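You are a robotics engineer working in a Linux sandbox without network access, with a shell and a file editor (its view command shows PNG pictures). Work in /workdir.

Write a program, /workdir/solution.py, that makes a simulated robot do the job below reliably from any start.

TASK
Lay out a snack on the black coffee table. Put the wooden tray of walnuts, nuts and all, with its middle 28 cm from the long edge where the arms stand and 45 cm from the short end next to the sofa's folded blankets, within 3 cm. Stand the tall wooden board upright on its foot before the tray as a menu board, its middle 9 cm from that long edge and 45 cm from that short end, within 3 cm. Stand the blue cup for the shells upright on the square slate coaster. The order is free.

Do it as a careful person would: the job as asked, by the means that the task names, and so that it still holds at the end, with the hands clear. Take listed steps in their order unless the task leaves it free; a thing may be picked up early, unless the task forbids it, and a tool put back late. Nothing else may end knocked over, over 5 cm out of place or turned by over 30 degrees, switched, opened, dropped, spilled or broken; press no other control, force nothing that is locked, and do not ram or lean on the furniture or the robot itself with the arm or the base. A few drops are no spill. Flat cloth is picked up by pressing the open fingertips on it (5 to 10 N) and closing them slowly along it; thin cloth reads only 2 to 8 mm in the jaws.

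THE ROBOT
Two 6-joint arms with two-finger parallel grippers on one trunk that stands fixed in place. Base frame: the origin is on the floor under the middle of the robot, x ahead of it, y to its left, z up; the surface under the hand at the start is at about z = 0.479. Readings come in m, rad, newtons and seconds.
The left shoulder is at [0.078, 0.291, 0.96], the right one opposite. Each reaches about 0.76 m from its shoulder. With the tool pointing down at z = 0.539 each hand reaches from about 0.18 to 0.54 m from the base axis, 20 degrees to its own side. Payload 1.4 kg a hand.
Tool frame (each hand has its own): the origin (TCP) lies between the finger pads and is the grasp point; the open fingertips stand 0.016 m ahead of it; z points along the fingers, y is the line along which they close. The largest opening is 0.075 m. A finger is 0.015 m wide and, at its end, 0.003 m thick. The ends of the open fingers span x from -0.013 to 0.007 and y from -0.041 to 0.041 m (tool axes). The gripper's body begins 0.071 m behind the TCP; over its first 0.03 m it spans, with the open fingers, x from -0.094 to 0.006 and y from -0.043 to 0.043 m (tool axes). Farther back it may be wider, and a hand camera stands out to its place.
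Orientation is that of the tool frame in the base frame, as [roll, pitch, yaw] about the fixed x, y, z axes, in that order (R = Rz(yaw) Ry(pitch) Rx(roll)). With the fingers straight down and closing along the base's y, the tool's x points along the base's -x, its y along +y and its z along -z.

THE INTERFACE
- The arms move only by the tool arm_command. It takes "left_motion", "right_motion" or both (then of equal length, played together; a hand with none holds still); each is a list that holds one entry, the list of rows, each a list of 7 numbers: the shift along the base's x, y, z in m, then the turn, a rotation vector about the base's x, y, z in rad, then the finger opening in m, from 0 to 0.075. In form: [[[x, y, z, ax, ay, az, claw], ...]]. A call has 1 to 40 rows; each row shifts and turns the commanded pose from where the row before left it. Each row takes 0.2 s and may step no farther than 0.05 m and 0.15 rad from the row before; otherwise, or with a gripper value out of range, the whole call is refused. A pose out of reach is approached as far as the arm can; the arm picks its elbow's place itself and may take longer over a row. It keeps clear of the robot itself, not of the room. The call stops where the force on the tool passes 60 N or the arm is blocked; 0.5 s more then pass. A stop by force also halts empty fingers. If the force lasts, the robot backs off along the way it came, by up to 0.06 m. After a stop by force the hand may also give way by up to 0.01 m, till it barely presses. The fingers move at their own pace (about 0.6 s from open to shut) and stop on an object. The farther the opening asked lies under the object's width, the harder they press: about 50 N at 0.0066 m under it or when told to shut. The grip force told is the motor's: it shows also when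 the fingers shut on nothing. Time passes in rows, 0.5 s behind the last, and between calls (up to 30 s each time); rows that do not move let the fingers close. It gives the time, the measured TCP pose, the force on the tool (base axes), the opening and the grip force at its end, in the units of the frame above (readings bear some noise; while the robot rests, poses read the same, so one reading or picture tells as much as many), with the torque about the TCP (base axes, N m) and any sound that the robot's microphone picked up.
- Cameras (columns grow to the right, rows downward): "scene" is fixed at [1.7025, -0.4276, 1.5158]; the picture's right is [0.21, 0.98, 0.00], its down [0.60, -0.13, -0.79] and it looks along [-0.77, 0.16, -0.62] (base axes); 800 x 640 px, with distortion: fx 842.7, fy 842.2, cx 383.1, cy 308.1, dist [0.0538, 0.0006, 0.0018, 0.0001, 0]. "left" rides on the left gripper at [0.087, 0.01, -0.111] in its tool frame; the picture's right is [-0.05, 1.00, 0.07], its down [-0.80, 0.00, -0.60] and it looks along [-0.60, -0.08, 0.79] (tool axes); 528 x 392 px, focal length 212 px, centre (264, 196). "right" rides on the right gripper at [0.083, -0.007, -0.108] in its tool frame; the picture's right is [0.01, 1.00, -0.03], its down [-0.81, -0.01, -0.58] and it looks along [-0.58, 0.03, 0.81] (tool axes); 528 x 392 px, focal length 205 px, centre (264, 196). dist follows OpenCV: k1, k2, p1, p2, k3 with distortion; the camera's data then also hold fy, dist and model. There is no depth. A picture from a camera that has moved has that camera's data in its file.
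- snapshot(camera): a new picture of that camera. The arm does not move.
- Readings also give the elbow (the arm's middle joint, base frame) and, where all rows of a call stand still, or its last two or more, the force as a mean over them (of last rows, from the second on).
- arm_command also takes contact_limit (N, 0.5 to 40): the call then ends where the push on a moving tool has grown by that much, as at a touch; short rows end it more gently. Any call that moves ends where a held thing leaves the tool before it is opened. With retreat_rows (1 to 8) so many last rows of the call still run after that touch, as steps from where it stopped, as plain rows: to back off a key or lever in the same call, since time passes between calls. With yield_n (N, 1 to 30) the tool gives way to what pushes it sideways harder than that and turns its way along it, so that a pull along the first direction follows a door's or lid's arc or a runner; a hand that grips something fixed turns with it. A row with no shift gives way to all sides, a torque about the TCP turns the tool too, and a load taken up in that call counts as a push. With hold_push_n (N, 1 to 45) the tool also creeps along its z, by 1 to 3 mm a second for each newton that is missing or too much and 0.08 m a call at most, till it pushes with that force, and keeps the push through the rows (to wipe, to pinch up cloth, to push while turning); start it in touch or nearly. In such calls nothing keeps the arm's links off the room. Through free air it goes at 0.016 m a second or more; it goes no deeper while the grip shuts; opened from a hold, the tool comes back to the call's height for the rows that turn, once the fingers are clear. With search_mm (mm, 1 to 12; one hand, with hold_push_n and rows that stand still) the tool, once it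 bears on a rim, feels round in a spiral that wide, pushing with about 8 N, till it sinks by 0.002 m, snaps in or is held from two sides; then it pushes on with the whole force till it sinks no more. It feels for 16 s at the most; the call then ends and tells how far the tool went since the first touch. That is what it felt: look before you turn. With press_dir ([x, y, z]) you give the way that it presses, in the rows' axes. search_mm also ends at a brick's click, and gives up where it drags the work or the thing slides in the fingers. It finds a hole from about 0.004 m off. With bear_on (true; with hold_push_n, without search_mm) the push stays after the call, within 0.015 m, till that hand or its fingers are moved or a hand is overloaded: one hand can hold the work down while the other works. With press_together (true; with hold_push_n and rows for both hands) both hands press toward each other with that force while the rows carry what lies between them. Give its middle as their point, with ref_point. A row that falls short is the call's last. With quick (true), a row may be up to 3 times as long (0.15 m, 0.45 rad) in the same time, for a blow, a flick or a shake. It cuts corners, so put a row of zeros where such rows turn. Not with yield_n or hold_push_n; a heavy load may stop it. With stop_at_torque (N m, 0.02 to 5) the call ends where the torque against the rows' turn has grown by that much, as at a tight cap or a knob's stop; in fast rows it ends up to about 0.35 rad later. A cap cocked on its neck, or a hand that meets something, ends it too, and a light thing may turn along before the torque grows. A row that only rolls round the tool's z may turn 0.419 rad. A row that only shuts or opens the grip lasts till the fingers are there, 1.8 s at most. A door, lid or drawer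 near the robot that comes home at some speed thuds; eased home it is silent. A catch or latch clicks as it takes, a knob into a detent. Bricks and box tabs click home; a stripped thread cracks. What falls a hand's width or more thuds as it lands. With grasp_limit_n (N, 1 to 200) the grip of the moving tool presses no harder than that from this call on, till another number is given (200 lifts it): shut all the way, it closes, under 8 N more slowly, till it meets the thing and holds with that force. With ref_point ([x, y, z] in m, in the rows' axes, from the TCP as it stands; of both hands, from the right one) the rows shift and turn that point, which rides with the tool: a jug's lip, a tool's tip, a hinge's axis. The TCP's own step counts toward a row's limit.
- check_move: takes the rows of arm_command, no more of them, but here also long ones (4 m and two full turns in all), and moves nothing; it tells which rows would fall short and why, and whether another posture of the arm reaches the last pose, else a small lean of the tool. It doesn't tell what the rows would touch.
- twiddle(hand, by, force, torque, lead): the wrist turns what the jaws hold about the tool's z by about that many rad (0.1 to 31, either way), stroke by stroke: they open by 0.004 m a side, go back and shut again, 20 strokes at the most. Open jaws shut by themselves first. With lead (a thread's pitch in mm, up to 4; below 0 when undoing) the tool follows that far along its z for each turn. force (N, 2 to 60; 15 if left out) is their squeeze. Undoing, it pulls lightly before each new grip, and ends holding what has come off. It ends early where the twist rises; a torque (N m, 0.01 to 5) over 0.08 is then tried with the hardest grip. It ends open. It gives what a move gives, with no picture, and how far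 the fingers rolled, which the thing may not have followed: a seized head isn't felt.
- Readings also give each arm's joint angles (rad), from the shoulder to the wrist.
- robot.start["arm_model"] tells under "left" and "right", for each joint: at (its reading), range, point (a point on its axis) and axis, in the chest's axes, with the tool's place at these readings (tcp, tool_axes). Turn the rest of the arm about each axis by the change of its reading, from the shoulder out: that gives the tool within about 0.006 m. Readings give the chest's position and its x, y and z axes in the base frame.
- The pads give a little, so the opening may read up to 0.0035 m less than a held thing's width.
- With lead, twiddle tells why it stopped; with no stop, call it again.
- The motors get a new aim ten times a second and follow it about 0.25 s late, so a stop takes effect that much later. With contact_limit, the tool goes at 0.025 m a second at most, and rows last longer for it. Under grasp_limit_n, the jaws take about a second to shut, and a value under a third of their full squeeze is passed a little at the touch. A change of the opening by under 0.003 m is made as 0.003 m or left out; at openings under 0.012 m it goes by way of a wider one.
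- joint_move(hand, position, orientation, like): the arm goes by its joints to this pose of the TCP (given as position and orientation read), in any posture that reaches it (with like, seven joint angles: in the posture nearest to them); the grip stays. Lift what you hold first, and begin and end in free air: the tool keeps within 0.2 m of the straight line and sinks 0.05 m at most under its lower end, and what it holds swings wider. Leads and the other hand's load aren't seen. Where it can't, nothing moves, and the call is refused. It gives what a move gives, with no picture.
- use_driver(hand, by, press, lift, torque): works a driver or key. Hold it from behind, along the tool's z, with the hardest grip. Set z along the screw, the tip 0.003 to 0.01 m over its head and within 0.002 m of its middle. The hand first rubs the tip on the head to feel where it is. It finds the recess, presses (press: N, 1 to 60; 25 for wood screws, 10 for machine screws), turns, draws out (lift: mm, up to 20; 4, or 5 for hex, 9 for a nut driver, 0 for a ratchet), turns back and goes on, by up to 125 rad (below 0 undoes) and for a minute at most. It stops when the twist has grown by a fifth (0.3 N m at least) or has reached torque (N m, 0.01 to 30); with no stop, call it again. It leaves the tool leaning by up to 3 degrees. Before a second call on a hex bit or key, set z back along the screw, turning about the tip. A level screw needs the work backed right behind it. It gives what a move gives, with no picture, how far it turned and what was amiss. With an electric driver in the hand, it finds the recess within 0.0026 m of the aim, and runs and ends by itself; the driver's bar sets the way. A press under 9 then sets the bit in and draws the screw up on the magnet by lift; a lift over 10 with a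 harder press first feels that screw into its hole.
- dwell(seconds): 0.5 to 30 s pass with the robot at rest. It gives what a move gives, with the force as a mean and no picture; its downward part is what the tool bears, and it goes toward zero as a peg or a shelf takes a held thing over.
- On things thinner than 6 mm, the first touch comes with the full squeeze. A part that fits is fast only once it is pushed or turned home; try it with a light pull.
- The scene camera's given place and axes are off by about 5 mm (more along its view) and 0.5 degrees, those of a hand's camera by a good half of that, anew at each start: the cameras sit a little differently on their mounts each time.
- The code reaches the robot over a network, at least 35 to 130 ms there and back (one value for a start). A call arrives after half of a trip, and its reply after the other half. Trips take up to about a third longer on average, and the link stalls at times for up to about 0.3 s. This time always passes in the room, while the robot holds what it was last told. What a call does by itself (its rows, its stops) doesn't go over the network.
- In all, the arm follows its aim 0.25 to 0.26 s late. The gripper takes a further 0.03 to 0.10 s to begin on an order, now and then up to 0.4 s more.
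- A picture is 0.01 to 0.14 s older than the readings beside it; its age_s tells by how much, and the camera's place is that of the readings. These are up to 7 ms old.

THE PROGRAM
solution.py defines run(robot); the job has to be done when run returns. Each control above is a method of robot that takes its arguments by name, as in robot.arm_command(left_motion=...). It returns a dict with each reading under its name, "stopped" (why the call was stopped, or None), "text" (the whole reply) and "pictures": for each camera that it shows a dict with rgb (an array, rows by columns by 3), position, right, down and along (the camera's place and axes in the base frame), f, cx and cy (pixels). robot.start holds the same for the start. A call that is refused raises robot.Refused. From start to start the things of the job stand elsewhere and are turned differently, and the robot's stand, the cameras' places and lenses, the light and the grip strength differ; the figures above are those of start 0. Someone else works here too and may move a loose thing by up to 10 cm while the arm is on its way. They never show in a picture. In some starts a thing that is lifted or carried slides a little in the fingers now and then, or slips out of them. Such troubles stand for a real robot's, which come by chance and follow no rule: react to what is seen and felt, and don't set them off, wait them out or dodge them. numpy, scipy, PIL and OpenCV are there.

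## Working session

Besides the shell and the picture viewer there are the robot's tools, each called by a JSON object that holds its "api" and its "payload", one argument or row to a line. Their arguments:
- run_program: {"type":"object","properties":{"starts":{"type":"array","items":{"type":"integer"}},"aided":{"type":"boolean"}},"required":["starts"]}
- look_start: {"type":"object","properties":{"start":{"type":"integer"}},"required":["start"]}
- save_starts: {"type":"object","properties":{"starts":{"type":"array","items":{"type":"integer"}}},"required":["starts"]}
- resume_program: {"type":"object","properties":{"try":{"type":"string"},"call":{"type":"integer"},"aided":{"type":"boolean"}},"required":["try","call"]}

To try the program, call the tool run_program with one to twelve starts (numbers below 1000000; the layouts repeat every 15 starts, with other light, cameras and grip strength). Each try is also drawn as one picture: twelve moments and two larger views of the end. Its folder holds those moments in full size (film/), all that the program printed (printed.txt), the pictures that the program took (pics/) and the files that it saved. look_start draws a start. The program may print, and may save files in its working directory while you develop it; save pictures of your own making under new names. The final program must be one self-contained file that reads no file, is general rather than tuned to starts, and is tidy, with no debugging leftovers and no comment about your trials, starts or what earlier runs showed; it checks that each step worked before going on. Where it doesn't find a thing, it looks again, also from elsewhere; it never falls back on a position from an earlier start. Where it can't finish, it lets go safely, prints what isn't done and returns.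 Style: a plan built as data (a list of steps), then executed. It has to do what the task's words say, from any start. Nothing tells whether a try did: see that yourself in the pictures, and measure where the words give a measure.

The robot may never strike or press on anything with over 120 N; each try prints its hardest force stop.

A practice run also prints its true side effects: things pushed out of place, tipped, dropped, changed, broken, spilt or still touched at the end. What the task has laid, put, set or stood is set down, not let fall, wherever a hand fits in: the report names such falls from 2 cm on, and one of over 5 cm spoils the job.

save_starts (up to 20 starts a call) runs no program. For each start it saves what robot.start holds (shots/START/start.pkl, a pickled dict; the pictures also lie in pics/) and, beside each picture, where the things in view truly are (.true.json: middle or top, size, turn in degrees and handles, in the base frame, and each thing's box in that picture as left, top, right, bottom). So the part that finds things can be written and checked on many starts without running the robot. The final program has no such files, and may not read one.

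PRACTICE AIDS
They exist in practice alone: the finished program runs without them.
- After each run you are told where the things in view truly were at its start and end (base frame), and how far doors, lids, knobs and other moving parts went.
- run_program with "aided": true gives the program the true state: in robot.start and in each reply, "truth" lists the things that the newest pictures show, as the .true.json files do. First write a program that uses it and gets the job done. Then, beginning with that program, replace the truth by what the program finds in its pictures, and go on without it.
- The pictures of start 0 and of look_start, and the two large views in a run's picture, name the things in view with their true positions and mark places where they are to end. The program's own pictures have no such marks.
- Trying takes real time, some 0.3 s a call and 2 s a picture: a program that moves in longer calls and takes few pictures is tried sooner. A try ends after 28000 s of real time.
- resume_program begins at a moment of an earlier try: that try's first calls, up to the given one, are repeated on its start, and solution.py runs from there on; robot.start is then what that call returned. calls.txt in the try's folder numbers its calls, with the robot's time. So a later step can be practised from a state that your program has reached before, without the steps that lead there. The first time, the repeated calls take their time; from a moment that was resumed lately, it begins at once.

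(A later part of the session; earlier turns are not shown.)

```bash
cd /workdir && cat dev/p5_room.py dev/p6_plan.py
```

```text
# ---------------------------------------------------------------- what is where

class Room:
    """The table and the things on it as last seen, in the frame of the levelled scene camera."""

    def __init__(self, robot, arms):
        self.robot, self.arms = robot, arms
        self.table, self.levelling = None, Pose()
        self.things = {}
        self.missing = set(KINDS)       # not seen yet, or not where they were last seen

    def others(self, *names):
        return [thing for name, thing in self.things.items() if name not in names]

    def moved(self, things):
        """The names of those of these earlier sightings that no longer hold."""
        return [thing.name for thing in things if self.things[thing.name].pose.gap(thing.pose)[0] > 0.02]

    def alone(self, view, name):
        """The view without the things that could hide or be taken for the named one."""
        return view.without([solid for thing in self.others(name, "coaster") for solid in thing.solids()])

    def standing(self, name, pose):
        """The pose of a thing that stands upright at this place: on the table, or the cup on the coaster."""
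        height, coaster = self.table.pos[2], self.things.get("coaster")
        if name == "cup" and coaster and length((pose.pos - coaster.pose.pos)[:2]) < coaster.size[0] / 2:
            height += coaster.size[2]
        return Pose.level(*pose.pos[:2], height, pose.yaw)

    def overview(self):
        view = View(self.robot.snapshot(camera="scene")["pictures"]["scene"]).moved(self.levelling)
        return view.without([solid for arm in self.arms for solid in arm.solids(own_camera=False)])

    def find_table(self):
        """Looks for the table, if need be again with an arm drawn elsewhere."""
        for arm in (None, None, *self.arms):
            if arm:
                arm.swing(100 * DEG * np.sign(arm.hub[1]))
            view = self.overview()
            found = find_table(view)
            if found:
                self.table, levelled = found
                self.levelling = levelled.pose @ view.pose.inverse()
                self.search(levelled)
                return
        raise Trouble("the table is not to be seen")

    def search(self, view):
        """Looks all over the table for the things that have not been seen yet."""
        for name in KINDS:
            thing = name not in self.things and find_thing(self.alone(view, name), self.table, name)
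            if thing:
                self.things[name] = thing
                self.missing.remove(name)
                dbg('found', name, self.table.inverse()(thing.pose.pos) * 1000, thing.size * 1000, thing.evidence) #DBG

    def review(self, view, measure=False, held=None):
        """Checks that each thing is where it was, and searches round there for those that are not."""
        for thing in self.others(held):
            name, own = thing.name, self.alone(view, thing.name)
            in_sight = 1.0 if name in self.missing else share_in_sight(own, thing)
            if in_sight < 0.3:
                continue
            sure = 0.7 * thing.evidence
            seen = fit_thing(own, thing.at(self.standing(name, thing.pose)))
            found = seen.evidence < sure and find_thing(own, self.table, name, thing.pose.pos)
            if seen.evidence < sure: dbg('doubt', name, in_sight, seen.evidence, thing.evidence, found and (self.table.inverse()(found.pose.pos) * 1000, found.evidence)) #DBG
            if found and found.evidence > seen.evidence + 0.08:
                seen = fit_thing(own, thing.at(found.pose))
            if seen.evidence > sure or (seen.evidence > 0.33 and in_sight > 0.7):
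                self.missing.discard(name)
                if measure or seen.pose.gap(thing.pose)[0] > 0.008:
                    self.things[name] = thing.at(seen.pose)
            elif in_sight > 0.7:
                self.missing.add(name)
                dbg('lost', name) #DBG
        dbg_view('review', view, self) #DBG

    def survey(self, needed):
        """With the arms out of the way, measures everything; the hands look for what is missing."""
        def examine(view):
            self.review(view, measure=True)
            self.search(view)

        for arm in self.arms:
            arm.park()
        examine(self.overview())
        for arm, bearing in itertools.product(self.arms, (-25 * DEG, 10 * DEG)):
            if self.missing.isdisjoint(needed):
                return
            bearing *= np.sign(arm.hub[1])
            arm.swing(bearing, Pose(arm.aloft(bearing).pos, pointing(bearing, 0)))
            from_hand = self.locate(arm)
            arm.park()
            examine(self.overview())
            if not self.missing.isdisjoint(needed):
                examine(from_hand)
        self.expect(needed)

    def expect(self, names):
        for name in self.missing.intersection(names):
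            raise Trouble(f"the {name} is not to be seen standing on the table")

    def locate(self, arm, view=None, held=None, roughly_known=False):
        """Finds where the hand truly is from its picture of the table, and gives that picture."""
        view = view or arm.look()
        tool = view.pose @ arm.mount.inverse()
        read = arm.reading(tool)
        around = view.without(self.things[held].solids()) if held else view
        marks = [thing for thing in self.others(held, *self.missing)
                 if (view.pose.inverse()(thing.corners())[:, 2] > 0.01).all()]
        table_corners, table_edges = table_model()
        groups = [self.table(table_corners)] + [thing.corners() for thing in marks]
        corners, firsts = np.vstack(groups), np.cumsum([len(group) for group in groups])

        def fit(guess, shift, angle, reaches):
            def motion(x):
                return nudge(x, guess.pos) @ guess @ tool.inverse()

            def edges_at(x):
                moved = view.moved(motion(x))
                return table_edges + [edge for thing, first in zip(marks, firsts) for edge in thing.edges(moved, first)]

            spread = [shift, shift, 0 if held else shift, angle, angle, angle]  # a load hides the clues to height
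            x, evidence, _ = fit_edges(around, lambda x: motion(x).inverse()(corners), edges_at, spread, reaches)
            return evidence, motion(x) @ tool

        if roughly_known:
            fits = [fit(tool, 0.004, 0.02, reaches) for reaches in ((8, 4, 2, 2), (18, 9, 4, 2, 2))]
        else:
            fits = [fit(guess, 0.008, 0.06, reaches) for guess in (tool, read)
                    for reaches in ((30, 20, 12, 6, 3, 2), (14, 8, 4, 2))]
        evidence, true = max(fits, key=lambda pair: pair[0])
        error = np.r_[true.pos - read.pos, turn_vector(true.rot @ read.rot.T)]
        if evidence > 0.17 and length(error[:3]) < 0.05 and length(error[3:]) < 12 * DEG:
            arm.error = error
            view.pose = true @ arm.mount
        dbg_view('loc', view, self); dbg('  loc', error[:3] * 1000, error[3:] / DEG, np.array([100 * f[0] for f in fits])) #DBG
        return view

# ---------------------------------------------------------------- planning a transfer

@dataclass(frozen=True)
class Handling:
    opening: float          # of the fingers on the way in and out
    widths: tuple           # the openings that a sound hold may read
    weight: float           # roughly, in N
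    depth: float            # of the grasp point under the thing's top
    wobble: float = 0.0     # by how much it may come to lean in the fingers between two looks
    tip: float = 0.0        # by how much it may be tipped where an upright hand would not reach


HANDLING = {
    "tray": Handling(0.021, (0.002, 0.012), 5.0, 0.004, wobble=0.06, tip=11 * DEG),
    "cup": Handling(0.038, (0.002, 0.018), 3.0, 0.008, wobble=0.06),
    "board": Handling(0.065, (0.012, 0.03), 10.0, 0.024),
}
HOVER = 0.09            # from where the hand takes its first look
CARRY_HEIGHT = 0.017    # so low that a thing that slips out comes to no harm
CARRY_STEP = 0.024      # so short that a thing that slides down cannot shove the coaster far
REGRASP_COST = 6.0


@dataclass
class Grasp:
    arm: Arm
    pose: Pose          # of the tool, in the thing's frame
    cost: float

    def is_like(self, other):
        return self.arm is other.arm and self.pose.rot[:, 1] @ other.pose.rot[:, 1] > np.cos(30 * DEG)


def grasp_poses(thing):
    """Ways to pinch the thing from above: (tool pose in its frame, cost)."""
    height = thing.size[2] - HANDLING[thing.name].depth

    def pinch(heading, aside, back, pitch, lean=0.0):
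        place = turn(UP * heading) @ (-back, aside, height)
        return Pose(place, turn(UP * heading) @ turn((lean, 0, 0)) @ pointing(0, pitch * DEG))

    if thing.name == "tray":
        for quarter, side, pitch in itertools.product(range(4), (-1, 1), (-8, 2, 12, 20, 26, 32)):
            rim = (thing.size[1 - quarter % 2] - TRAY_WALL) / 2
            yield pinch(quarter * np.pi / 2, side * rim, 0.003, pitch), 10 * (1 - quarter % 2) + ((pitch - 12) / 20) ** 2
    elif thing.name == "cup":
        rim = 0.95 * CUP_MOUTH * thing.size[0]      # the flat inner finger lies across the curved wall
        for heading, side in itertools.product(np.arange(0, 360, 20) * DEG, (-1, 1)):
            yield pinch(heading, side * rim, 0.007, 14, side * 3 * DEG), 0.0
    else:
        for heading, pitch in itertools.product((-np.pi / 2, np.pi / 2), (-8, 2, 12, 22, 32, 42)):
            yield pinch(heading, 0, 0.003, pitch), ((pitch - 12) / 20) ** 2


def crowding(clearance, wanted, needed):
    """A cost that rises as the clearance falls below what is wanted; endless below what is needed."""
    return np.inf if clearance < needed else 3 * ramp(clearance, wanted, needed) ** 2


class Planner:
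    """Chooses the hand, the grasp, the place and the path for moving one thing."""

    def __init__(self, room, name, ignoring=None):
        self.room, self.thing = room, room.things[name]
        self.obstacles = room.others(name, ignoring)
        self.handling = HANDLING[name]

    def arm_cost(self, arm, tool):
        read = arm.reading(tool)
        leeway, _ = arm.posture(read)
        if leeway < 0.003 and (leeway < -0.05 or arm.posture(arm.leaning(read, self.handling.tip))[0] < 0.003):
            return np.inf
        cost = 2 * ramp(leeway, 0.06, 0.01) ** 2 + 150 * max(0.01 - leeway, 0)
        balls = arm.bulk(tool, self.handling.opening)
        gaps = [(balls[:-2, 2] - balls[:-2, 3]).min() - self.room.table.pos[2]]
        for thing in self.obstacles:
            if thing.name == "box":     # small things lie on its lid and stick out
                thing = replace(thing, size=thing.size + (0.04, 0.02, 0.02))
            if thing.name != "coaster":
                gaps.append((thing.distance(balls[:, :3]) - balls[:, 3]).min())
        return cost + crowding(min(gaps), 0.035, 0.004)

    def grasp_cost(self, grasp, place):
        """The cost of having the hand at the thing in this place, and of its way there."""
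        arm, tool = grasp.arm, place @ grasp.pose
        cost = self.arm_cost(arm, tool)
        if cost < np.inf:
            hover, aloft = tool.shifted(UP * HOVER), arm.aloft(arm.bearing(tool))
            cost += 0.3 * sum(self.arm_cost(arm, hover.toward(aloft, share)) for share in (0, 0.3, 0.6))
            cost += 0.1 * hover.gap(aloft)[1] ** 2
        return cost

    def place_cost(self, place):
        points = place(self.thing.footprint()) + UP * 0.003
        gaps = [thing.distance(points).min() for thing in self.obstacles
                if thing.pose.pos[2] + thing.size[2] > place.pos[2] + 0.003]
        return crowding(min(gaps, default=1.0), 0.022, 0.002)

    def stopovers(self, goal):
        """Places on the way at which the thing could change hands."""
        table = self.room.table
        first, last = table.inverse() @ self.thing.pose, table.inverse() @ goal
        for u, share in itertools.product((-0.2, -0.16, -0.12), (0.3, 0.5, 0.65, 0.8, 0.95)):
            v = first.pos[1] + share * (last.pos[1] - first.pos[1])
            yield table @ Pose.level(u, v, 0, first.yaw + wrap(last.yaw - first.yaw, np.pi)), 0.0

    def transfer(self, goals, failed=()):
        """The best grasp for the way to one of the (pose, cost) goals, if it can be unlike the failed ones.

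        Gives the grasp, the place to go to and whether that is only a stopover; or None.
        """
        grasps = [Grasp(arm, pose, cost) for arm in self.room.arms for pose, cost in grasp_poses(self.thing)]
        own = np.array([grasp.cost + sum(map(grasp.is_like, failed)) for grasp in grasps])

        def costs(places, among):
            table = np.full((len(places), len(grasps)), np.inf)
            for row, (place, cost) in zip(table, places):
                cost += self.place_cost(place)
                if cost < np.inf:
                    row[among] = [cost + self.grasp_cost(grasps[k], place) for k in np.flatnonzero(among)]
            return table

        taking = own + [self.grasp_cost(grasp, self.thing.pose) for grasp in grasps]
        leaving = costs(goals, own < np.inf)
        direct = taking + leaving
        goal, k = np.unravel_index(direct.argmin(), direct.shape)
        dbg('direct', direct.min(), grasps[k].arm.side, goals[goal][1]) #DBG
        if direct.min() > REGRASP_COST:
            finishing = own + leaving.min(0)
            stopovers = list(self.stopovers(goals[0][0]))
            pausing = costs(stopovers, np.minimum(taking, finishing) < np.inf)
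            total = (taking + pausing).min(1) + (finishing + pausing).min(1) + REGRASP_COST
            dbg('stopover', total.min()) #DBG
            if total.min() < direct.min():
                stop = total.argmin()
                return grasps[(taking + pausing[stop]).argmin()], stopovers[stop][0], True
        return (grasps[k], goals[goal][0], False) if direct.min() < np.inf else None

    def path(self, arm, grasp_pose, goal):
        """Level poses a short step apart from the thing's place to the goal: into a lane, along it, and out."""
        table = self.room.table
        first, last = (np.array([*pose.pos[:2], pose.yaw])
                       for pose in (table.inverse() @ self.thing.pose, table.inverse() @ goal))
        bearings = [arm.bearing(pose @ grasp_pose) for pose in (self.thing.pose, goal)]
        rolls = [wrap((pose @ grasp_pose).yaw + np.pi - bearing) for pose, bearing in zip((self.thing.pose, goal), bearings)]
        swing = np.diff(rolls)[0] + np.diff(bearings)[0]        # the way round that the wrist can go
        last[2] = first[2] + swing + wrap(last[2] - first[2] - swing)

        routes = []
        for lane, detour, share, early in itertools.product((first[0], last[0], *np.arange(-0.28, -0.09, 0.02)),
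                                                            (0, -0.05, 0.05, 0.1), (0, 0.5, 0.8, 1), (0, 1)):
            entry = first[1] + detour
            routes.append([first, (lane, entry, (first, last)[early][2]),
                           (lane, entry + share * (last[1] - entry), last[2]), last])
        routes = np.array(routes)
        legs = length(np.diff(routes, axis=1) * (1, 1, 0.1))
        u, v, yaw = np.moveaxis(np.linspace(routes[:, :-1], routes[:, 1:], 10, axis=2), -1, 0)[..., None]
        x, y, _ = self.thing.footprint().T
        points = np.stack(np.broadcast_arrays(u + x * np.cos(yaw) - y * np.sin(yaw),
                                              v + x * np.sin(yaw) + y * np.cos(yaw), 0.003), -1)
        risk = ramp(points[..., 1].max(-1), TABLE_HALF[1] - 0.02, TABLE_HALF[1] + 0.08) ** 2
        risk += ramp(points[..., 0].max(-1), 0.0, 0.12) ** 2
        for thing in self.obstacles:
            near = (3 * ramp(thing.distance(table(points)).min(-1), 0.04, -0.08)) ** 2
            risk += near * (0.03 if thing.name == "coaster" else 1.0)
        costs = (legs * (1 + 30 * risk.mean(-1)) + 0.01 * (legs > 0)).sum(1)

        def poses(route):
            return [self.carried(table @ Pose.level(u, v, 0, yaw)) for u, v, yaw in route]

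        def full_cost(k):
            on_the_way = np.linspace(routes[k, :-1], routes[k, 1:], 3)[1:].reshape(-1, 3)
            return costs[k] + 0.02 * sum(min(self.arm_cost(arm, pose @ grasp_pose), 50) for pose in poses(on_the_way))

        best = min(np.argsort(costs)[:30], key=full_cost)
        dbg('route', np.round(routes[best] * (1000, 1000, 1 / DEG)).tolist(), costs[best], full_cost(best)) #DBG
        counts = np.ceil((legs[best] - 0.008) / CARRY_STEP).astype(int)
        return poses(np.vstack([np.linspace(a, b, count + 1)[1:]
                                for a, b, count in zip(routes[best], routes[best, 1:], counts)]))

    def nearness_to_coaster(self, place):
        """1 where the next step could take the thing over the coaster, 0 well away from it."""
        gaps = [thing.distance(place(self.thing.footprint()) * (1, 1, 0) + UP * thing.top[2]).min()
                for thing in self.obstacles if thing.name == "coaster"]
        return ramp(min(gaps, default=1.0), 2 * CARRY_STEP, CARRY_STEP)

    def carried(self, place):
        """The pose in which the thing is carried over this place."""
        height = CARRY_HEIGHT + KINDS["coaster"].size[2] * self.nearness_to_coaster(place)
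        return Pose.level(*place.pos[:2], self.room.table.pos[2] + height, place.yaw)
```

```bash
cd /workdir && cat runs/015_start42/printed.txt; grep -n "STEP board" runs/015_start42/dbg.txt; awk '/STEP board/{f=1} f' runs/015_start42/dbg.txt | head -120 | cut -c1-200
```

```text
board: the fingers do not get down on the board; looking again
board: the fingers do not get down on the board; looking again
board: the fingers do not get down on the board; looking again
board: the fingers do not get down on the board; looking again
tray: done, 11 mm from its mark
cup: done, 1 mm from its mark
board: done, 9 mm from its mark
204:STEP board miss 322 V[89]
221:STEP board miss 322 V[95]
236:STEP board miss 322 V[101]
253:STEP board miss 322 V[107]
269:STEP board miss 322 V[113]
342:STEP board miss 9.19 V[135]
STEP board miss 322 V[89]
direct 0.566 left 0
 plan board left [-270.  155.    0.] False [ -0.    3.  341.5] 22 [61, 86]
  loc [ 3.1 10.4 -8.5] [ 1.2  0.1 -0.2] [42.5 42.4 42.4 42.4] V[90]
  sight [0.9 0.1 0. ] 0 0.628 V[92]
  loc [ 3.3  9.9 -8.4] [ 1.1  0.2 -0.1] [42.3 42.4]
  sight [ 0.7 -0.   0. ] 0 0.619 V[94]
  lower [ 2.1  1.  20.4] 0.0405
  lower [-3.2  0.4  5.1] 1.04
  lower [ 2.4  0.5 -0.9] 0.441
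  lower [-1.7  0.2 36.7] 0.26
  lower [ 1.4  0.7 34.4] 0.667
  lower [ 0.5  0.6 28.7] 0.248
  lower [ 1.4 -0.2 24.6] 0.414
  miss [ 1.4 -0.2 24.6]
  * free t 218 w 65.1 est [-137.2  449.2  182.1] tilt 0.0 TRUE [-137.3  444.7  184. ] tilt 0 low 0
## board: the fingers do not get down on the board; looking again
STEP board miss 322 V[95]
direct 1.58 left 0
 plan board left [-270.  155.    0.] False [ -0.    3.  340.2] 22 [60, 85]
  loc [ 1.7 11.4 -8.9] [ 1.  -0.  -0.2] [41.5 41.5 41.5 29.4] V[96]
  sight [1.2 0.2 0. ] 0 0.631 V[98]
  loc [ 2.4 11.8 -9.2] [1.  0.1 0. ] [40.6 40.5]
  sight [-0.1  0.1 -0. ] 0 0.581 V[100]
  lower [-0.2  0.8 13. ] 0.321
  lower [ 0.  -0.6  7.3] 0.232
  lower [ 0.6 -0.4 -1.9] 0.321
  lower [-0.3 -1.3 40.3] 0.121
  lower [ 1.5  0.9 38.4] 0.557
  miss [ 1.5  0.9 38.4]
  * free t 236 w 65.1 est [-138.7  450.1  181.8] tilt 0.0 TRUE [-137.3  444.7  184. ] tilt 0 low 0
## board: the fingers do not get down on the board; looking again
STEP board miss 322 V[101]
direct 2.59 left 0
 plan board left [-270.  155.    0.] False [ -0.    3.  339.6] 22 [59, 84]
  loc [ 1.2 11.9 -9.4] [ 1.  -0.1 -0.1] [41.  41.1 41.  29.2] V[102]
  sight [ 0.5  0.4 -0. ] 1.21e-06 0.633 V[104]
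  loc [ 1.4 11.9 -9. ] [ 0.9  0.  -0.1] [41.1 41.1]
  sight [0.3 0.  0. ] 1.21e-06 0.612 V[106]
  lower [-0.5 -0.1 21. ] 0.681
  lower [-0.4 -0.2  8.9] 0.661
  lower [-0.5 -0.1 -2.1] 0.447
  lower [-0.6 -0.4 36.8] 0.209
  lower [ 2.2  0.4 34.2] 0.709
  lower [ 0.9 -0.1 28.7] 0.616
  lower [-0.7 -0.5 23.9] 0.131
  miss [-0.7 -0.5 23.9]
  * free t 257 w 65.1 est [-139.6  450.4  181.6] tilt 0.0 TRUE [-137.3  444.7  184. ] tilt 0 low 0
## board: the fingers do not get down on the board; looking again
STEP board miss 322 V[107]
direct 3.6 left 0
 plan board left [-270.  155.    0.] False [ -0.    3.  339.2] 22 [59, 84]
  loc [ 0.6 12.2 -9.6] [ 0.9 -0.2 -0.2] [41.8 41.5 41.8 30.3] V[108]
  sight [0.5 0.4 0. ] 8.54e-07 0.639 V[110]
  loc [ 1.  11.7 -9.4] [ 0.9 -0.  -0.1] [40.9 40.9]
  sight [0.2 0.1 0. ] 1.21e-06 0.606 V[112]
  lower [ 1.3  0.1 15.3] 0.277
  lower [-1.6 -0.3  3.6] 0.621
  lower [ 0.7 -0.5 -1.3] 0.128
  lower [ 0.8  0.8 43.4] 0.243
  lower [-1.   0.3 34. ] 0.186
  lower [ 1.3  0.1 30.4] 0.395
  miss [ 1.3  0.1 30.4]
  * free t 278 w 65.1 est [-139.9  450.6  181.5] tilt 0.0 TRUE [-137.3  444.7  184. ] tilt 0 low 0
## board: the fingers do not get down on the board; looking again
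STEP board miss 322 V[113]
direct 4.61 left 0
 plan board left [-270.  155.    0.] False [ -0.   3. 339.] 22 [58, 83]
  loc [ 4.5 11.8 -9.2] [ 1.   0.1 -0.3] [41.8 41.6 41.6 30.1] V[114]
  sight [ 3.7  0.1 -0. ] 0 0.641 V[116]
  loc [ 4.6 11.4 -8.6] [ 0.9  0.2 -0.3] [42. 42.]
  sight [0.1 0.  0. ] 8.54e-07 0.606 V[118]
  lower [ 0.3  0.9 16.6] 0.229
  lower [1.2 1.3 8. ] 0.0701
  lower [1.1 0.  1.4] 0.17
  lower [-3.4 -0.1 34.2] 0.6
  lower [ 0.9  0.2 29.6] 0.721
  lower [ 0.9 -0.4 24.1] 0.268
  lower [-0.5 -1.  13.1] 0.5
  lower [3.1 0.7 9.7] 0.44
  lower [-1.1  0.2  2.4] 0.257
  lower [ 0.2 -0.2  2.5] 0.0788
  lower [-2.6 -0.5 -3.7] 0.434
  miss [-2.6 -0.5 -3.7]
  * shut t 306 w 17.2 est [-139.1  448.8  178.4] tilt 0.3 TRUE [-137.2  443.7  184. ] tilt 0 low 0
  lift [ 3.5 -0.8  4.7] [-0.  -0.8 -0. ]
  loc [ 6.6  9.5 -8.6] [1.3 0.9 0. ] [36.9 36.9] V[119]
  scene [ 0.3 -0.  -1.6] 0.568
  * watch t 309 w 17.2 est [-130.7  449.6  202. ] tilt 0.4 TRUE [-132.4  446.2  203. ] tilt 1 low 18
route [[-130.0, 451.0, 90.0], [-270.0, 401.0, -0.0], [-270.0, 155.0, -0.0], [-270.0, 155.0, -0.0]] 0.482 0.506
  step [ 2.6 -1.6  2.1] 0.607
  step [-0.8  1.6 -1.5] 0.34
  step [ 2.7 -0.   0.2] 0.398
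  loc [ 8.6  9.3 -8.6] [ 1.4  1.  -0.4] [42.  41.8] V[121]
  scene [-1.9 -1.7  0.9] 0.544
  * watch t 314 w 17.2 est [-173.5  432.8  200. ] tilt 0.3 TRUE [-175.2  430.4  201. ] tilt 1 low 15
  step [-0.3 -0.8 -0.4] 0.596
  step [-1.6  1.4 -0.1] 0.396
  step [-0.2 -0.8 -0.7] 0.429
  loc [ 5.3 11.8 -8.6] [ 1.7  0.6 -0.5] [39.3 39.4] V[123]
  scene [-1.9 -0.7 -0.5] 0.578
  * watch t 320 w 17.2 est [-226.9  421.   197.6] tilt 0.5 TRUE [-226.3  417.9  200. ] tilt 0 low 15
  step [-0.5  2.1  0.2] 0.405
  step [ 0.8  0.  -1.6] 0.517
  step [ 2.7 -0.7 -0.2] 0.57
  loc [ 6.3 11.6 -8.6] [ 2.   0.  -0.8] [34.7 34.4] V[125]
  scene [-1.3 -0.2  0.7] 0.509
  * watch t 325 w 17.2 est [-264.3  401.3  199.4] tilt 0.5 TRUE [-263.7  398.5  201. ] tilt 1 low 15
  step [-1.8  0.2  0. ] 1.12
  step [ 0.2 -1.5  0.3] 0.0349
  step [ 0.6 -0.2 -0.4] 0.16
  loc [ 3.9 13.1 -8.6] [ 2.   0.1 -0.6] [34.6 34.6] V[127]
  scene [-0.5  0.2 -0.1] 0.535
  * watch t 329 w 17.2 est [-271.3  329.   198.4] tilt 0.1 TRUE [-270.4  325.7  201. ] tilt 1 low 15
  step [-0.2  0.6  0. ] 0.116
  step [-2.6 -1.8  0.9] 0.293
  step [-0.1 -0.1  2. ] 0.61
  loc [ 2.8 13.7 -8.6] [ 2.  -0.3 -0.1] [34.9 34.9] V[129]
  scene [0.7 1.3 0.7] 0.549
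  * watch t 334 w 17.2 est [-268.1  253.9  201.7] tilt 0.8 TRUE [-266.9  250.7  203. ] tilt 1 low 17
```

```bash
cd /workdir && cat dev/debug.py | head -80; grep -n "" runs/015_start42/moves.txt | awk -F: '$1>95 && $1<150' | cut -c1-220
```

```text
# ---- debug
import pickle
np.set_printoptions(precision=1,suppress=True,linewidth=200)
_N={'tray':'nut tray','board':'bread board on its foot','cup':'stoneware cup','coaster':'slate coaster'}
_cnt=[0]; _last=[]
def dbg(*a):
    with open('dbg.txt','a') as f: f.write(' '.join('%.3g'%x if isinstance(x,(float,np.floating)) else str(x) for x in a)+(' V%s'%_last if _last else '')+'\n')
    _last.clear()
_print=print
def print(*a): _print(*a); dbg('##',*a)
def dbg_view(tag,v,room,thing=None):
    _cnt[0]+=1
    with open('views.pkl','ab') as f:
        pickle.dump((_cnt[0],tag,int(v.rgb.astype(int).sum()),(v.pose.pos,v.pose.rot),np.packbits(v.free>0),(room.table.pos,room.table.rot),[(t.name,t.pose.pos,t.pose.rot,t.size) for t in room.things.values()],thing and (thing.name,thing.pose.pos,thing.pose.rot,thing.size)),f)
    if thing or tag=='review': _last.append(_cnt[0])
def dbg_truth(tag,tr):
    arm=tr.arm; t=tr.room.things.get(tr.name); s=''
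    if t is not None:
        p=arm.tool@tr.grasp.inverse() if not arm.opening else t.pose
        s='est %s tilt %.1f'%(1000*tr.room.table.inverse()(p(UP*t.size[2]/2)),p.tilt/DEG)
    if 'truth' in arm.robot.start:
        T=([Pose.level(*x['top'],(x['yaw']+90)*DEG) for x in arm.robot.start['truth'] if x['name']=='coffee table top']+[tr.room.table])[0]
        for x in arm.robot.snapshot(camera=arm.side)['truth']:
            if x['name']==_N[tr.name]: s+=' TRUE %s tilt %s low %.0f'%(1000*T.inverse()(x['centre']),x['tilt'],1000*(x['foot_top_z'][0]-T.pos[2]))
    dbg('  *',tag,'t',arm.reply['clock'],'w',arm.width*1000,s)
def dbg_end(robot):
    robot.snapshot(camera='scene')

def dbg_call(arm,rows,reply):
    c=arm.command
    for r in rows: c=Pose(c.pos+r[:3],turn(r[3:6])@c.rot)
    with open('moves.txt','a') as f:
        f.write('%.1f %s n%d read-cmd %s %s lee %.0f F %s w %.1f | %s\n'%(reply['clock'],arm.side,len(rows),(arm.read.pos-c.pos)*1000,turn_vector(arm.read.rot@c.rot.T)/DEG,arm.posture(c)[0]*1000,reply[arm.side+'_ft_force'],arm.width*1000,reply['text'].split('clock')[0].replace('\n',' ')))
    with open('texts.txt','a') as f: f.write(reply['text']+'\n\n')
96:211.2 left n1 read-cmd [ 0.6 -2.2 -0.6] [-0.2  0.  -0.2] lee 45 F [-3.1, -1.0, 0.2] w 65.1 | 
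97:212.6 left n4 read-cmd [-1.1 -2.1 -3.2] [-0.2  0.2 -0.4] lee 48 F [3.5, 1.0, 0.8] w 65.1 | 
98:213.3 left n1 read-cmd [ 0.3 -1.4  1.8] [-0.  -0.4 -0.2] lee 50 F [3.8, 0.6, 2.3] w 65.1 | 
99:214.7 left n4 read-cmd [ 0.7 -0.8  4.7] [-0.  -0.6 -0. ] lee 51 F [-7.8, -1.5, -0.4] w 65.1 | 
100:215.4 left n1 read-cmd [ 2.1 -1.   7.8] [ 0.1 -1.   0.1] lee 52 F [-0.2, 0.1, 1.8] w 65.1 | 
101:217.6 left n8 read-cmd [ 0.6 -0.6 -0.5] [-0.  -0.1 -0.1] lee 21 F [4.7, 0.8, -0.3] w 65.1 | 
102:221.6 left n17 read-cmd [-0.3 -3.4 -0.9] [ 0.3 -0.2 -0.2] lee 58 F [-1.1, -5.9, -2.3] w 65.1 | 
103:227.5 left n18 read-cmd [-0.8 -1.2  4.4] [ 0.3 -0.5  0.1] lee 33 F [-9.3, -2.7, -2.2] w 65.1 | 
104:229.6 left n4 read-cmd [-0.8 -1.3  3.5] [ 0.3 -0.4 -0.5] lee 35 F [-5.7, -1.0, -0.6] w 65.1 | 
105:230.5 left n1 read-cmd [-1.  -0.5  1.3] [ 0.2 -0.1 -0.6] lee 39 F [3.5, 0.5, 0.9] w 65.1 | 
106:231.3 left n1 read-cmd [-0.9 -1.1  2.1] [ 0.1  0.  -0.7] lee 42 F [5.1, 0.9, 2.2] w 65.1 | 
107:232.0 left n1 read-cmd [-0.3 -1.6  0.2] [ 0.  -0.1 -0.4] lee 45 F [7.9, 0.9, 0.3] w 65.1 | 
108:232.8 left n1 read-cmd [-0.6 -2.9  2.1] [-0.1 -0.2 -0.4] lee 48 F [-10.9, -1.6, -0.6] w 65.1 | 
109:234.1 left n4 read-cmd [ 0.9 -2.   8.3] [-0.1 -0.6 -0.1] lee 49 F [-0.7, -0.5, 1.5] w 65.1 | 
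110:236.3 left n8 read-cmd [-0.7 -2.4 -3.4] [-0.   0.2 -0.1] lee 21 F [-3.6, 0.4, -1.2] w 65.1 | 
111:240.4 left n17 read-cmd [-1.5 -3.  -0.8] [ 0.1 -0.1 -0.5] lee 57 F [0.0, -2.1, -0.2] w 65.1 | 
112:246.3 left n18 read-cmd [-0.9 -0.9  2.6] [ 0.2 -0.5  0.3] lee 32 F [-10.1, -1.9, -2.0] w 65.1 | 
113:248.3 left n4 read-cmd [ 0.6 -1.5  8.3] [ 0.5 -0.9 -0.2] lee 34 F [-1.0, 0.5, 1.7] w 65.1 | 
114:249.3 left n1 read-cmd [ 0.1 -1.6  6.7] [ 0.4 -0.4 -0.7] lee 37 F [1.1, -0.1, 2.2] w 65.1 | 
115:250.0 left n1 read-cmd [-0.4 -1.8  1.6] [ 0.1  0.2 -0.4] lee 41 F [4.3, 0.4, 1.8] w 65.1 | 
116:251.4 left n4 read-cmd [-0.9 -2.  -0.5] [-0.   0.6 -0.2] lee 46 F [10.2, 0.7, -0.3] w 65.1 | 
117:252.1 left n1 read-cmd [-1.5 -2.4 -2. ] [-0.2  0.6 -0.1] lee 49 F [9.2, 1.0, 0.3] w 65.1 | 
118:252.9 left n1 read-cmd [ 0.7 -2.   2.8] [-0.2 -0.1  0.1] lee 51 F [4.7, 1.8, 2.1] w 65.1 | 
119:254.2 left n4 read-cmd [ 1.6 -2.1  5.8] [-0.1 -0.7 -0.1] lee 53 F [0.7, -0.4, 2.2] w 65.1 | 
120:255.0 left n1 read-cmd [ 0.9 -2.6  8.2] [-0.  -0.7 -0.2] lee 53 F [-4.6, -1.4, 2.0] w 65.1 | 
121:257.3 left n9 read-cmd [-0.8 -1.2 -3.3] [ 0.   0.3 -0. ] lee 22 F [-0.3, 0.2, -0.7] w 65.1 | 
122:261.3 left n17 read-cmd [-0.4 -3.2 -0.7] [ 0.1 -0.1 -0.4] lee 58 F [-2.3, -4.3, -2.6] w 65.1 | 
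123:267.3 left n18 read-cmd [ 0.5 -1.9  4.7] [ 0.1 -0.5  0.2] lee 31 F [-11.4, -2.2, -2.4] w 65.1 | 
124:269.4 left n4 read-cmd [-0.8 -3.5  4.7] [ 0.2 -0.4 -0.2] lee 35 F [-6.0, -0.5, -1.7] w 65.1 | 
125:270.9 left n4 read-cmd [ 0.4 -3.5  3.9] [ 0.1 -0.3 -0.5] lee 38 F [3.3, -0.2, 1.6] w 65.1 | 
126:271.7 left n1 read-cmd [-1.2 -3.8 -0.1] [-0.1  0.3 -0.7] lee 42 F [5.6, 0.8, 0.5] w 65.1 | 
127:272.4 left n1 read-cmd [-0.5 -4.3 -1.4] [-0.   0.2 -0.8] lee 45 F [-8.4, -0.4, -2.5] w 65.1 | 
128:273.2 left n1 read-cmd [ 0.3 -3.5  3.1] [-0.  -0.1 -0.8] lee 47 F [1.5, -0.2, 1.3] w 65.1 | 
129:274.5 left n4 read-cmd [-0.7 -3.2  2.4] [-0.  -0.2 -0.7] lee 50 F [3.0, 1.0, 1.7] w 65.1 | 
130:275.9 left n4 read-cmd [ 0.6 -3.1  7.3] [ 0.1 -0.6 -0.6] lee 50 F [-2.0, 0.0, 0.5] w 65.1 | 
131:278.0 left n8 read-cmd [ 0.2 -1.3  0.4] [-0.  -0.2 -0.1] lee 21 F [-6.9, -0.9, -2.7] w 65.1 | 
132:282.0 left n17 read-cmd [-0.9 -2.5 -2. ] [ 0.2 -0.1 -0.3] lee 57 F [-1.7, -5.7, -2.9] w 65.1 | 
133:287.9 left n18 read-cmd [ 1.8 -2.6  7.2] [ 0.2 -0.8  0.4] lee 31 F [-9.2, -1.9, -2.5] w 65.1 | 
134:289.9 left n4 read-cmd [ 0.8 -3.4  6.5] [ 0.3 -0.5  0.1] lee 38 F [-3.3, -1.3, 0.6] w 65.1 | 
135:291.5 left n4 read-cmd [ 1.1 -2.5  7.2] [ 0.3 -0.3 -0.1] lee 42 F [6.2, 0.6, 1.8] w 65.1 | 
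136:292.8 left n4 read-cmd [ 2.2 -1.2  6.9] [ 0.3 -0.3 -0.1] lee 46 F [-6.5, -1.8, 2.0] w 65.1 | 
137:294.4 left n4 read-cmd [ 3.3 -1.2  8.4] [ 0.4 -0.4 -0.2] lee 50 F [-0.6, 0.7, 1.9] w 65.1 | 
138:295.8 left n4 read-cmd [-0.1 -1.3  1.4] [ 0.2  0.2 -0.2] lee 53 F [1.9, 0.6, 1.4] w 65.1 | 
139:297.1 left n4 read-cmd [ 0.7 -1.1  5.4] [ 0.2 -0.6 -0.2] lee 54 F [-3.0, -0.3, 1.3] w 65.1 | 
140:298.0 left n1 read-cmd [ 1.6 -1.5  7.3] [ 0.2 -0.8 -0.2] lee 54 F [-0.3, 0.1, 1.1] w 65.1 | 
141:299.4 left n4 read-cmd [ 1.1 -2.5  4.3] [ 0.  -0.4 -0.1] lee 56 F [-6.4, 0.5, 0.1] w 65.1 | 
142:300.1 left n1 read-cmd [ 4.2 -1.8  7.5] [-0.  -0.7  0.2] lee 58 F [0.6, -0.6, 1.4] w 65.1 | 
143:300.9 left n1 read-cmd [ 3.  -1.5  5.1] [-0.2 -0.5  0.2] lee 61 F [-0.3, 0.5, 2.1] w 65.1 | 
144:301.6 left n1 read-cmd [ 3.2 -1.7  7.6] [-0.2 -0.5  0.2] lee 61 F [0.0, 0.2, 0.9] w 65.1 | 
145:302.4 left n1 read-cmd [ 0.6 -2.2  3.9] [-0.2 -0.1  0.1] lee 62 F [-5.8, 0.0, 1.2] w 65.1 | 
146:306.1 left n9 read-cmd [ 1.4 -2.7  4.1] [-0.4 -0.3  0.2] lee 62 F [-2.0, -0.3, 1.6] w 17.2 | 
147:308.9 left n11 read-cmd [-20.5  -3.5 -37.9] [-0.8  6.1  0.1] lee 52 F [2.5, 0.3, -7.6] w 17.2 | 
148:311.2 left n5 read-cmd [-17.7  -4.9 -33.2] [-0.5  5.9  0.6] lee 64 F [4.9, 1.0, -6.2] w 17.2 | 
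149:312.8 left n5 read-cmd [-18.   -3.2 -31.8] [-0.3  5.7  0.5] lee 78 F [7.5, 0.7, -5.9] w 17.2 | 
```

```bash
cd /workdir && cat runs/015_start12/printed.txt; awk '/STEP cup/{f=1} /STEP board/{f=0} f' runs/015_start12/dbg.txt | grep -v "  lower" | cut -c1-200
```

```text
cup: the cup has slid in the fingers; looking again
board: the left arm stopped in row 11 (left hand): the held thing left the tool; the commanded pose is now the measured one; looking again
tray: done, 11 mm from its mark
cup: done, 2 mm from its mark
board: done, 4 mm from its mark
STEP cup miss 174 V[64]
direct 0.00589 right 0
 plan cup right [-196.7  -55.9    5.9] False [  3.6 -30.4  78.3] 14.3 [82, 63]
  loc [-17.2   0.1  17.8] [-1.3 -4.4 -0.4] [36.8 36.8 36.8 32.1] V[65]
  sight [-1.5  0.1  0.1] 0.03 0.456 V[67]
  loc [-16.1   0.5  18.1] [-1.5 -4.5 -0.2] [35.9 34.4]
  sight [ 0. -0.  0.] 0.0954 0.402 V[69]
  miss [ 0.6 -0.2  0.1]
  * shut t 171 w 10.5 est [-322.  -178.2   43.6] tilt 0.3 TRUE [-313.8 -177.    45. ] tilt 4 low -1
  lift [-2.6 -1.  -3.2] [-0.1  0.5 -0.1]
  loc [-13.4   0.7  18.1] [-1.7 -4.3 -0.1] [29.2 33.5] V[70]
  held [6.  7.5 1.6] [ 3.9 -0.5 -0. ] 0.369 V[72]
  scene [-0.1 -0.1  0. ] 0.222
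  * watch t 173 w 10.5 est [-317.6 -174.2   59. ] tilt 3.5 TRUE [-317.8 -177.4   58. ] tilt 4 low 12
route [[-318.0, -172.0, 0.0], [-280.0, -122.0, 0.0], [-280.0, -122.0, 0.0], [-197.0, -56.0, 0.0]] 0.3 0.3
  step [-3.5 -1.5 -0.1] 0.419
  step [-0.1  0.2 -0.5] 0.487
  step [3.5 1.2 2.8] 0.458
  loc [-13.5   2.2  18.1] [-0.9 -4.3 -0.1] [32.4 32.7] V[73]
  held [-0.5  0.1  0.4] [ 0.3  0.2 -0. ] 0.434 V[75]
  scene [ 0.1 -0.5  0. ] 0.207
  * watch t 178 w 10.5 est [-276.7 -117.9   70.7] tilt 1.2 TRUE [-276.5 -120.6   69. ] tilt 1 low 26
  step [10.3  2.   8.5] 1.89
doubt coaster 0.999 0.168 0.664 (array([-170.2,  -52.4,    0. ]), 0.6639621783557558)
  loc [-12.5   3.9  18.1] [-0.8 -4.3 -0.1] [34.5 34.6] V[76]
  held [ -8.2  -5.6 -31.1] [-0.6  1.9 -0. ] 0.499 V[78]
  scene [-0.9 -1.   0. ] 0.325
  * watch t 180 w 3.5 est [-258.6 -110.1   44.8] tilt 0.2 TRUE [-259.1 -113.    43. ] tilt 0 low 0
route [[-259.0, -110.0, 0.0], [-180.0, -60.0, 0.0], [-180.0, -60.0, 0.0], [-170.0, -52.0, 0.0]] 0.221 0.221
  * low t 180 w 3.5 est [-258.6 -110.1   44.8] tilt 0.2 TRUE [-259.1 -113.    43. ] tilt 0 low 0
  feel [3.2 0.5 0.8] 0 [-2.0, -0.6, 4.5]
  * set t 184 w 3.5 est [-254.9 -108.5   44.9] tilt 0.4 TRUE [-256.2 -111.8   43. ] tilt 0 low 0
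  * free t 190 w 38.5 est [-254.8 -108.2   43.8] tilt 0.0 TRUE [-256.2 -111.8   43. ] tilt 0 low 0
## cup: the cup has slid in the fingers; looking again
STEP cup miss 103 V[79]
direct 0.135 right 0
 plan cup right [-170.3  -52.4    5.9] False [-29.7   9.1  79.7] 14.3 [74, 50]
  loc [-13.3   0.8  17.7] [-1.4 -4.5 -0.3] [39.7 39.9 39.6 23.5] V[80]
  sight [-0.1 -0.2  0.1] 0.317 0.585 V[82]
  loc [-13.6   0.7  17.6] [-1.7 -4.7 -0.3] [39. 39.]
  sight [-0.  -0.3  0. ] 0.583 0.561 V[84]
  miss [-1.2 -0.3 -0.8]
  * shut t 216 w 12.6 est [-256.6 -108.1   42.8] tilt 0.6 TRUE [-250.7 -106.3   44. ] tilt 2 low 0
  lift [-5.  -0.6 -4.5] [-0.1  0.8 -0. ]
  loc [-12.7   2.   17.6] [-1.3 -4.4 -0.2] [38.2 38.2] V[85]
  held [5.7 4.  2.9] [-1.9 -1.6  0. ] 0.482 V[87]
  scene [ 0.5 -2.1  0. ] 0.409
  * watch t 218 w 12.6 est [-257.1 -104.6   64.9] tilt 1.7 TRUE [-256.6 -107.8   62. ] tilt 1 low 18
route [[-257.0, -106.0, 0.0], [-257.0, -106.0, 0.0], [-257.0, -106.0, 0.0], [-170.0, -52.0, 0.0]] 0.216 0.216
  step [4.4 0.7 6.6] 0.852
  loc [-12.2   2.2  17.6] [-1.1 -4.1 -0.2] [40.3 40.1] V[88]
  held [ 0.4  0.1 -0.3] [-0.2  0.  -0. ] 0.482 V[90]
  scene [-1.  -2.4  0. ] 0.428
  * watch t 220 w 12.6 est [-230.9  -91.2   73.7] tilt 0.6 TRUE [-230.6  -94.5   71. ] tilt 2 low 27
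  step [ 2.7 -0.   2.7] 0.612
  loc [-10.2   0.1  17.6] [-0.8 -3.9 -0.4] [39.2 39. ] V[91]
  held [ 0.  -0.1  0. ] [-0.  -0.1  0. ] 0.465 V[93]
  scene [-1.2 -2.3  0. ] 0.391
  * watch t 222 w 12.6 est [-208.7  -80.8   69.9] tilt 0.6 TRUE [-209.5  -83.6   68. ] tilt 2 low 23
  step [ 1.1 -0.7  0.2] 0.528
  loc [-9.4  0.  17.6] [-0.3 -3.8 -0.8] [35.3 35.3] V[94]
  held [ 0.5  0.3 -0.2] [ 0.1 -0.1 -0. ] 0.422 V[96]
  scene [-2.3 -2.3  0. ] 0.366
  * watch t 224 w 12.6 est [-190.9  -65.6   67. ] tilt 1.0 TRUE [-191.7  -69.    65. ] tilt 1 low 21
  step [-0.3  0.9  0.8] 0.508
  loc [-9.5 -0.8 17.6] [ 0.3 -3.8 -1.2] [34.7 34.8] V[97]
  held [ 0.5  0.2 -0.1] [ 0.1 -0.2  0. ] 0.388 V[99]
  scene [-3.2 -1.6  0. ] 0.434
  * watch t 226 w 12.6 est [-171.5  -51.5   67.5] tilt 1.2 TRUE [-173.   -53.3   65. ] tilt 1 low 21
  * low t 230 w 12.6 est [-167.7  -51.    52.1] tilt 0.6 TRUE [-168.9  -53.9   50. ] tilt 1 low 6
  feel [4.  1.6 1.5] 0.2 [-3.2, -1.6, 4.0]
  * set t 234 w 12.6 est [-168.6  -51.5   51.6] tilt 0.3 TRUE [-169.9  -54.    49. ] tilt 1 low 5
  * free t 238 w 37.4 est [-168.8  -51.5   50. ] tilt 0.0 TRUE [-169.9  -54.    49. ] tilt 0 low 6
STEP cup miss 1.41 V[100]
```

```bash
cd /workdir && awk '/STEP cup/{f=1} !f' runs/015_start12/dbg.txt | grep -v "  lower\|  loc" | cut -c1-200
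```

```text
found box [184.7  16.7   0. ] [252.6 311.9  85.5] 0.478
found tray [-50.6 -92.6   0. ] [149.9 199.9  30. ] 0.674
found board [-134.8  454.7    0. ] [ 79.6 215.4 364.4] 0.645
found cup [-321.2 -178.     0. ] [76.4 76.4 86.3] 0.513
found coaster [-196.4  -55.9    0. ] [92.9 92.9  5.9] 0.664
STEP tray miss 249 V[3]
direct inf right 0
stopover 18.3
 plan tray right [-200.   142.6    0. ] True [-72.  -3.  26.] 32 [-3, 30]
  sight [-0.3 -3.3 -0. ] 0.19 0.752 V[6]
  nuts 9 0.004 19.1
  sight [-0.2 -1.5  0.1] 0.276 0.568 V[8]
  miss [3.2 0.7 3.9]
  * shut t 42 w 5.6 est [-46.9 -96.2  20.7] tilt 1.5 TRUE [-44.  -94.2  16. ] tilt 0 low 0
  lift [-6.2 -1.3 -3.9] [ 0.1  1.8 -0.7]
  held [-0.2  0.8  2.7] [-0.2 -0.3  0.2] 0.537 V[11]
  scene [-0.3  6.1  0. ] 0.641
  * watch t 44.8 w 5.6 est [-55.9 -98.1  34.7] tilt 1.4 TRUE [-55.7 -98.2  32. ] tilt 3 low 12
route [[-56.0, -98.0, -0.0], [-140.0, 2.0, 0.0], [-140.0, 2.0, 0.0], [-200.0, 143.0, 0.0]] 0.554 0.569
  step [ 2.3 -0.9  1.4] 0.329
  held [-0.  -0.4  0.3] [-0.2  0.3  0. ] 0.563 V[14]
  scene [1.6 3.3 0. ] 0.723
  * watch t 47.3 w 5.6 est [-69.7 -82.5  40.1] tilt 1.3 TRUE [-71.9 -84.6  40. ] tilt 1 low 23
  step [-0.7 -0.   0.1] 0.413
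  held [-0.  -0.2  0.1] [-0.   0.1 -0. ] 0.591 V[17]
  scene [0.1 1.4 0. ] 0.721
  * watch t 49.4 w 5.6 est [-85.8 -65.1  37.9] tilt 1.1 TRUE [-86.5 -66.8  40. ] tilt 2 low 21
  step [ 0.2  0.4 -0.5] 0.532
  held [ 0.1 -0.3 -0.1] [ 0.1  0.  -0.1] 0.613 V[20]
  scene [2.6 3.1 0. ] 0.733
  * watch t 51.5 w 5.6 est [-99.4 -45.6  37. ] tilt 0.7 TRUE [-99.1 -48.8  41. ] tilt 2 low 22
  step [-0.9 -0.8 -0.6] 0.755
  held [-0.1  0.1  0.1] [-0.1  0.1  0.1] 0.627 V[23]
  scene [1.9 3.1 0. ] 0.733
  * watch t 53.5 w 5.6 est [-112.8  -32.1   37.2] tilt 0.7 TRUE [-112.3  -35.9   41. ] tilt 2 low 23
  step [ 0.2 -0.3 -0.5] 0.315
  held [ 0.  -0.   0.1] [-0.   0.1 -0. ] 0.636 V[26]
  scene [ 1.8 -2.   0. ] 0.728
  * watch t 55.6 w 5.6 est [-126.1  -14.5   37.7] tilt 0.4 TRUE [-125.8  -19.    42. ] tilt 1 low 24
  step [ 0.8 -0.2  0.4] 0.344
  held [-0.  0.  0.] [-0.  0.  0.] 0.664 V[29]
  scene [ 1.7 -1.5  0. ] 0.731
  * watch t 57.7 w 5.6 est [-138.9    3.    38.4] tilt 0.2 TRUE [-138.3   -2.1   42. ] tilt 0 low 26
  step [-1.5  0.5  0.5] 0.244
  held [ 0.1 -0.1  0. ] [-0.   0.  -0.1] 0.647 V[32]
  scene [ 0.8 -0.6  0. ] 0.731
  * watch t 59.8 w 5.6 est [-150.4   22.9   38.1] tilt 0.6 TRUE [-150.1   17.    42. ] tilt 0 low 27
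  step [3.2 0.7 3.4] 0.401
  held [-0.2 -0.1  0.1] [-0.1  0.   0.1] 0.64 V[35]
  scene [0.7 0.4 0. ] 0.742
  * watch t 61.8 w 5.6 est [-154.6   44.1   41.5] tilt 0.5 TRUE [-153.9   37.7   46. ] tilt 1 low 30
  step [3.1 1.6 6.1] 0.453
  held [ 0.2  0.4 -0.3] [ 0.2 -0.2 -0.1] 0.647 V[38]
  scene [-0.2  0.1  0. ] 0.74
  * watch t 63.9 w 5.6 est [-163.    64.6   43.8] tilt 0.2 TRUE [-161.7   58.1   49. ] tilt 1 low 33
  step [1.6 2.2 1.7] 0.456
  held [ 0.2  0.1 -0.2] [ 0.1 -0.  -0.1] 0.664 V[41]
  scene [0.3 0.8 0. ] 0.75
  * watch t 66 w 5.6 est [-173.2   85.2   40.1] tilt 0.7 TRUE [-171.5   78.4   46. ] tilt 1 low 29
  step [2.4 0.8 1.6] 0.521
  held [-0.2 -0.2  0.2] [-0.1  0.2  0.1] 0.663 V[44]
  scene [0.7 0.1 0. ] 0.736
  * watch t 68.1 w 5.6 est [-180.4  103.5   40.5] tilt 0.4 TRUE [-179.1   96.8   46. ] tilt 1 low 29
  step [-0.5  1.1 -0.6] 0.245
  step [ 0.8  0.4 -0.1] 0.116
  held [-0.1 -0.3  0.3] [-0.1  0.1  0. ] 0.649 V[47]
  scene [3.2 0.2 0. ] 0.751
  * watch t 71.5 w 5.6 est [-199.1  143.    33.8] tilt 1.1 TRUE [-198.6  136.2   37. ] tilt 1 low 21
  * low t 75.1 w 5.6 est [-200.   142.    14.9] tilt 0.2 TRUE [-199.5  135.1   18. ] tilt 0 low 2
  feel [-0.  -0.3 -3.6] 1 [-3.2, -2.3, 3.1]
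  * set t 79.4 w 5.6 est [-199.7  142.3   11.3] tilt 0.3 TRUE [-199.8  138.1   15. ] tilt 0 low 0
  * free t 83.5 w 20.6 est [-199.8  142.3   15. ] tilt 0.0 TRUE [-198.6  136.2   15. ] tilt 0 low 0
STEP tray miss 119 V[48]
direct 6.07 left 1
stopover 12.4
 plan tray left [-90. 155.   0.] False [-72.   3.  26.] 32 [53, 0]
  sight [-0.3  1.1  0.4] 0.294 0.748 V[51]
  nuts 8 0.01 19.1
  sight [ 0.1 -0.2  0.1] 0.321 0.708 V[53]
  miss [ 0.3 -0.2  0.5]
  * shut t 114 w 5.6 est [-195.5  140.8   17.5] tilt 0.8 TRUE [-194.6  136.6   15. ] tilt 0 low 0
  lift [-3.6  2.1 -4.1] [0.3 1.1 0.7]
  held [-0.2 -0.6  0.5] [ 0.3  0.3 -0.4] 0.629 V[56]
  scene [-0.1 -0.2  0. ] 0.75
  * watch t 116 w 5.6 est [-201.   144.6   26.9] tilt 2.0 TRUE [-203.   140.8   25. ] tilt 2 low 6
route [[-202.0, 145.0, 1.0], [-180.0, 145.0, 0.0], [-180.0, 145.0, 0.0], [-90.0, 155.0, 0.0]] 0.132 0.16
  step [ 2.1 -1.4  5. ] 0.503
  step [ 5.9 -2.4  6.4] 0.791
  held [ 0.2  0.  -0.1] [-0.1  0.1  0.1] 0.57 V[59]
  scene [-0.8 -2.7  0. ] 0.765
  * watch t 120 w 5.6 est [-151.3  142.3   39.3] tilt 0.7 TRUE [-153.7  139.1   37. ] tilt 1 low 20
  step [0.5 0.2 0.8] 0.566
  step [ 0.5 -0.9  1.1] 0.331
  step [ 0.2  0.9 -0.1] 0.258
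  held [-0.3 -0.7 -0. ] [ 0.1 -0.1 -0. ] 0.49 V[62]
  scene [ 0.8 -1.5  0. ] 0.756
  * watch t 125 w 5.6 est [-89.8 153.6  31.9] tilt 0.4 TRUE [-93.6 151.4  29. ] tilt 0 low 13
  * low t 135 w 5.6 est [-86.3 153.5  18.1] tilt 0.8 TRUE [-88.6 151.9  16. ] tilt 0 low 0
  feel [ 3.  -1.8  2.1] 0.4 [-4.2, 2.0, 5.9]
  * set t 139 w 5.6 est [-86.5 153.5  17.8] tilt 0.5 TRUE [-89.6 151.8  15. ] tilt 0 low 0
  * free t 142 w 20.6 est [-86.5 153.4  15. ] tilt 0.0 TRUE [-91.6 152.6  15. ] tilt 0 low 0
STEP tray miss 10.7 V[63]
```

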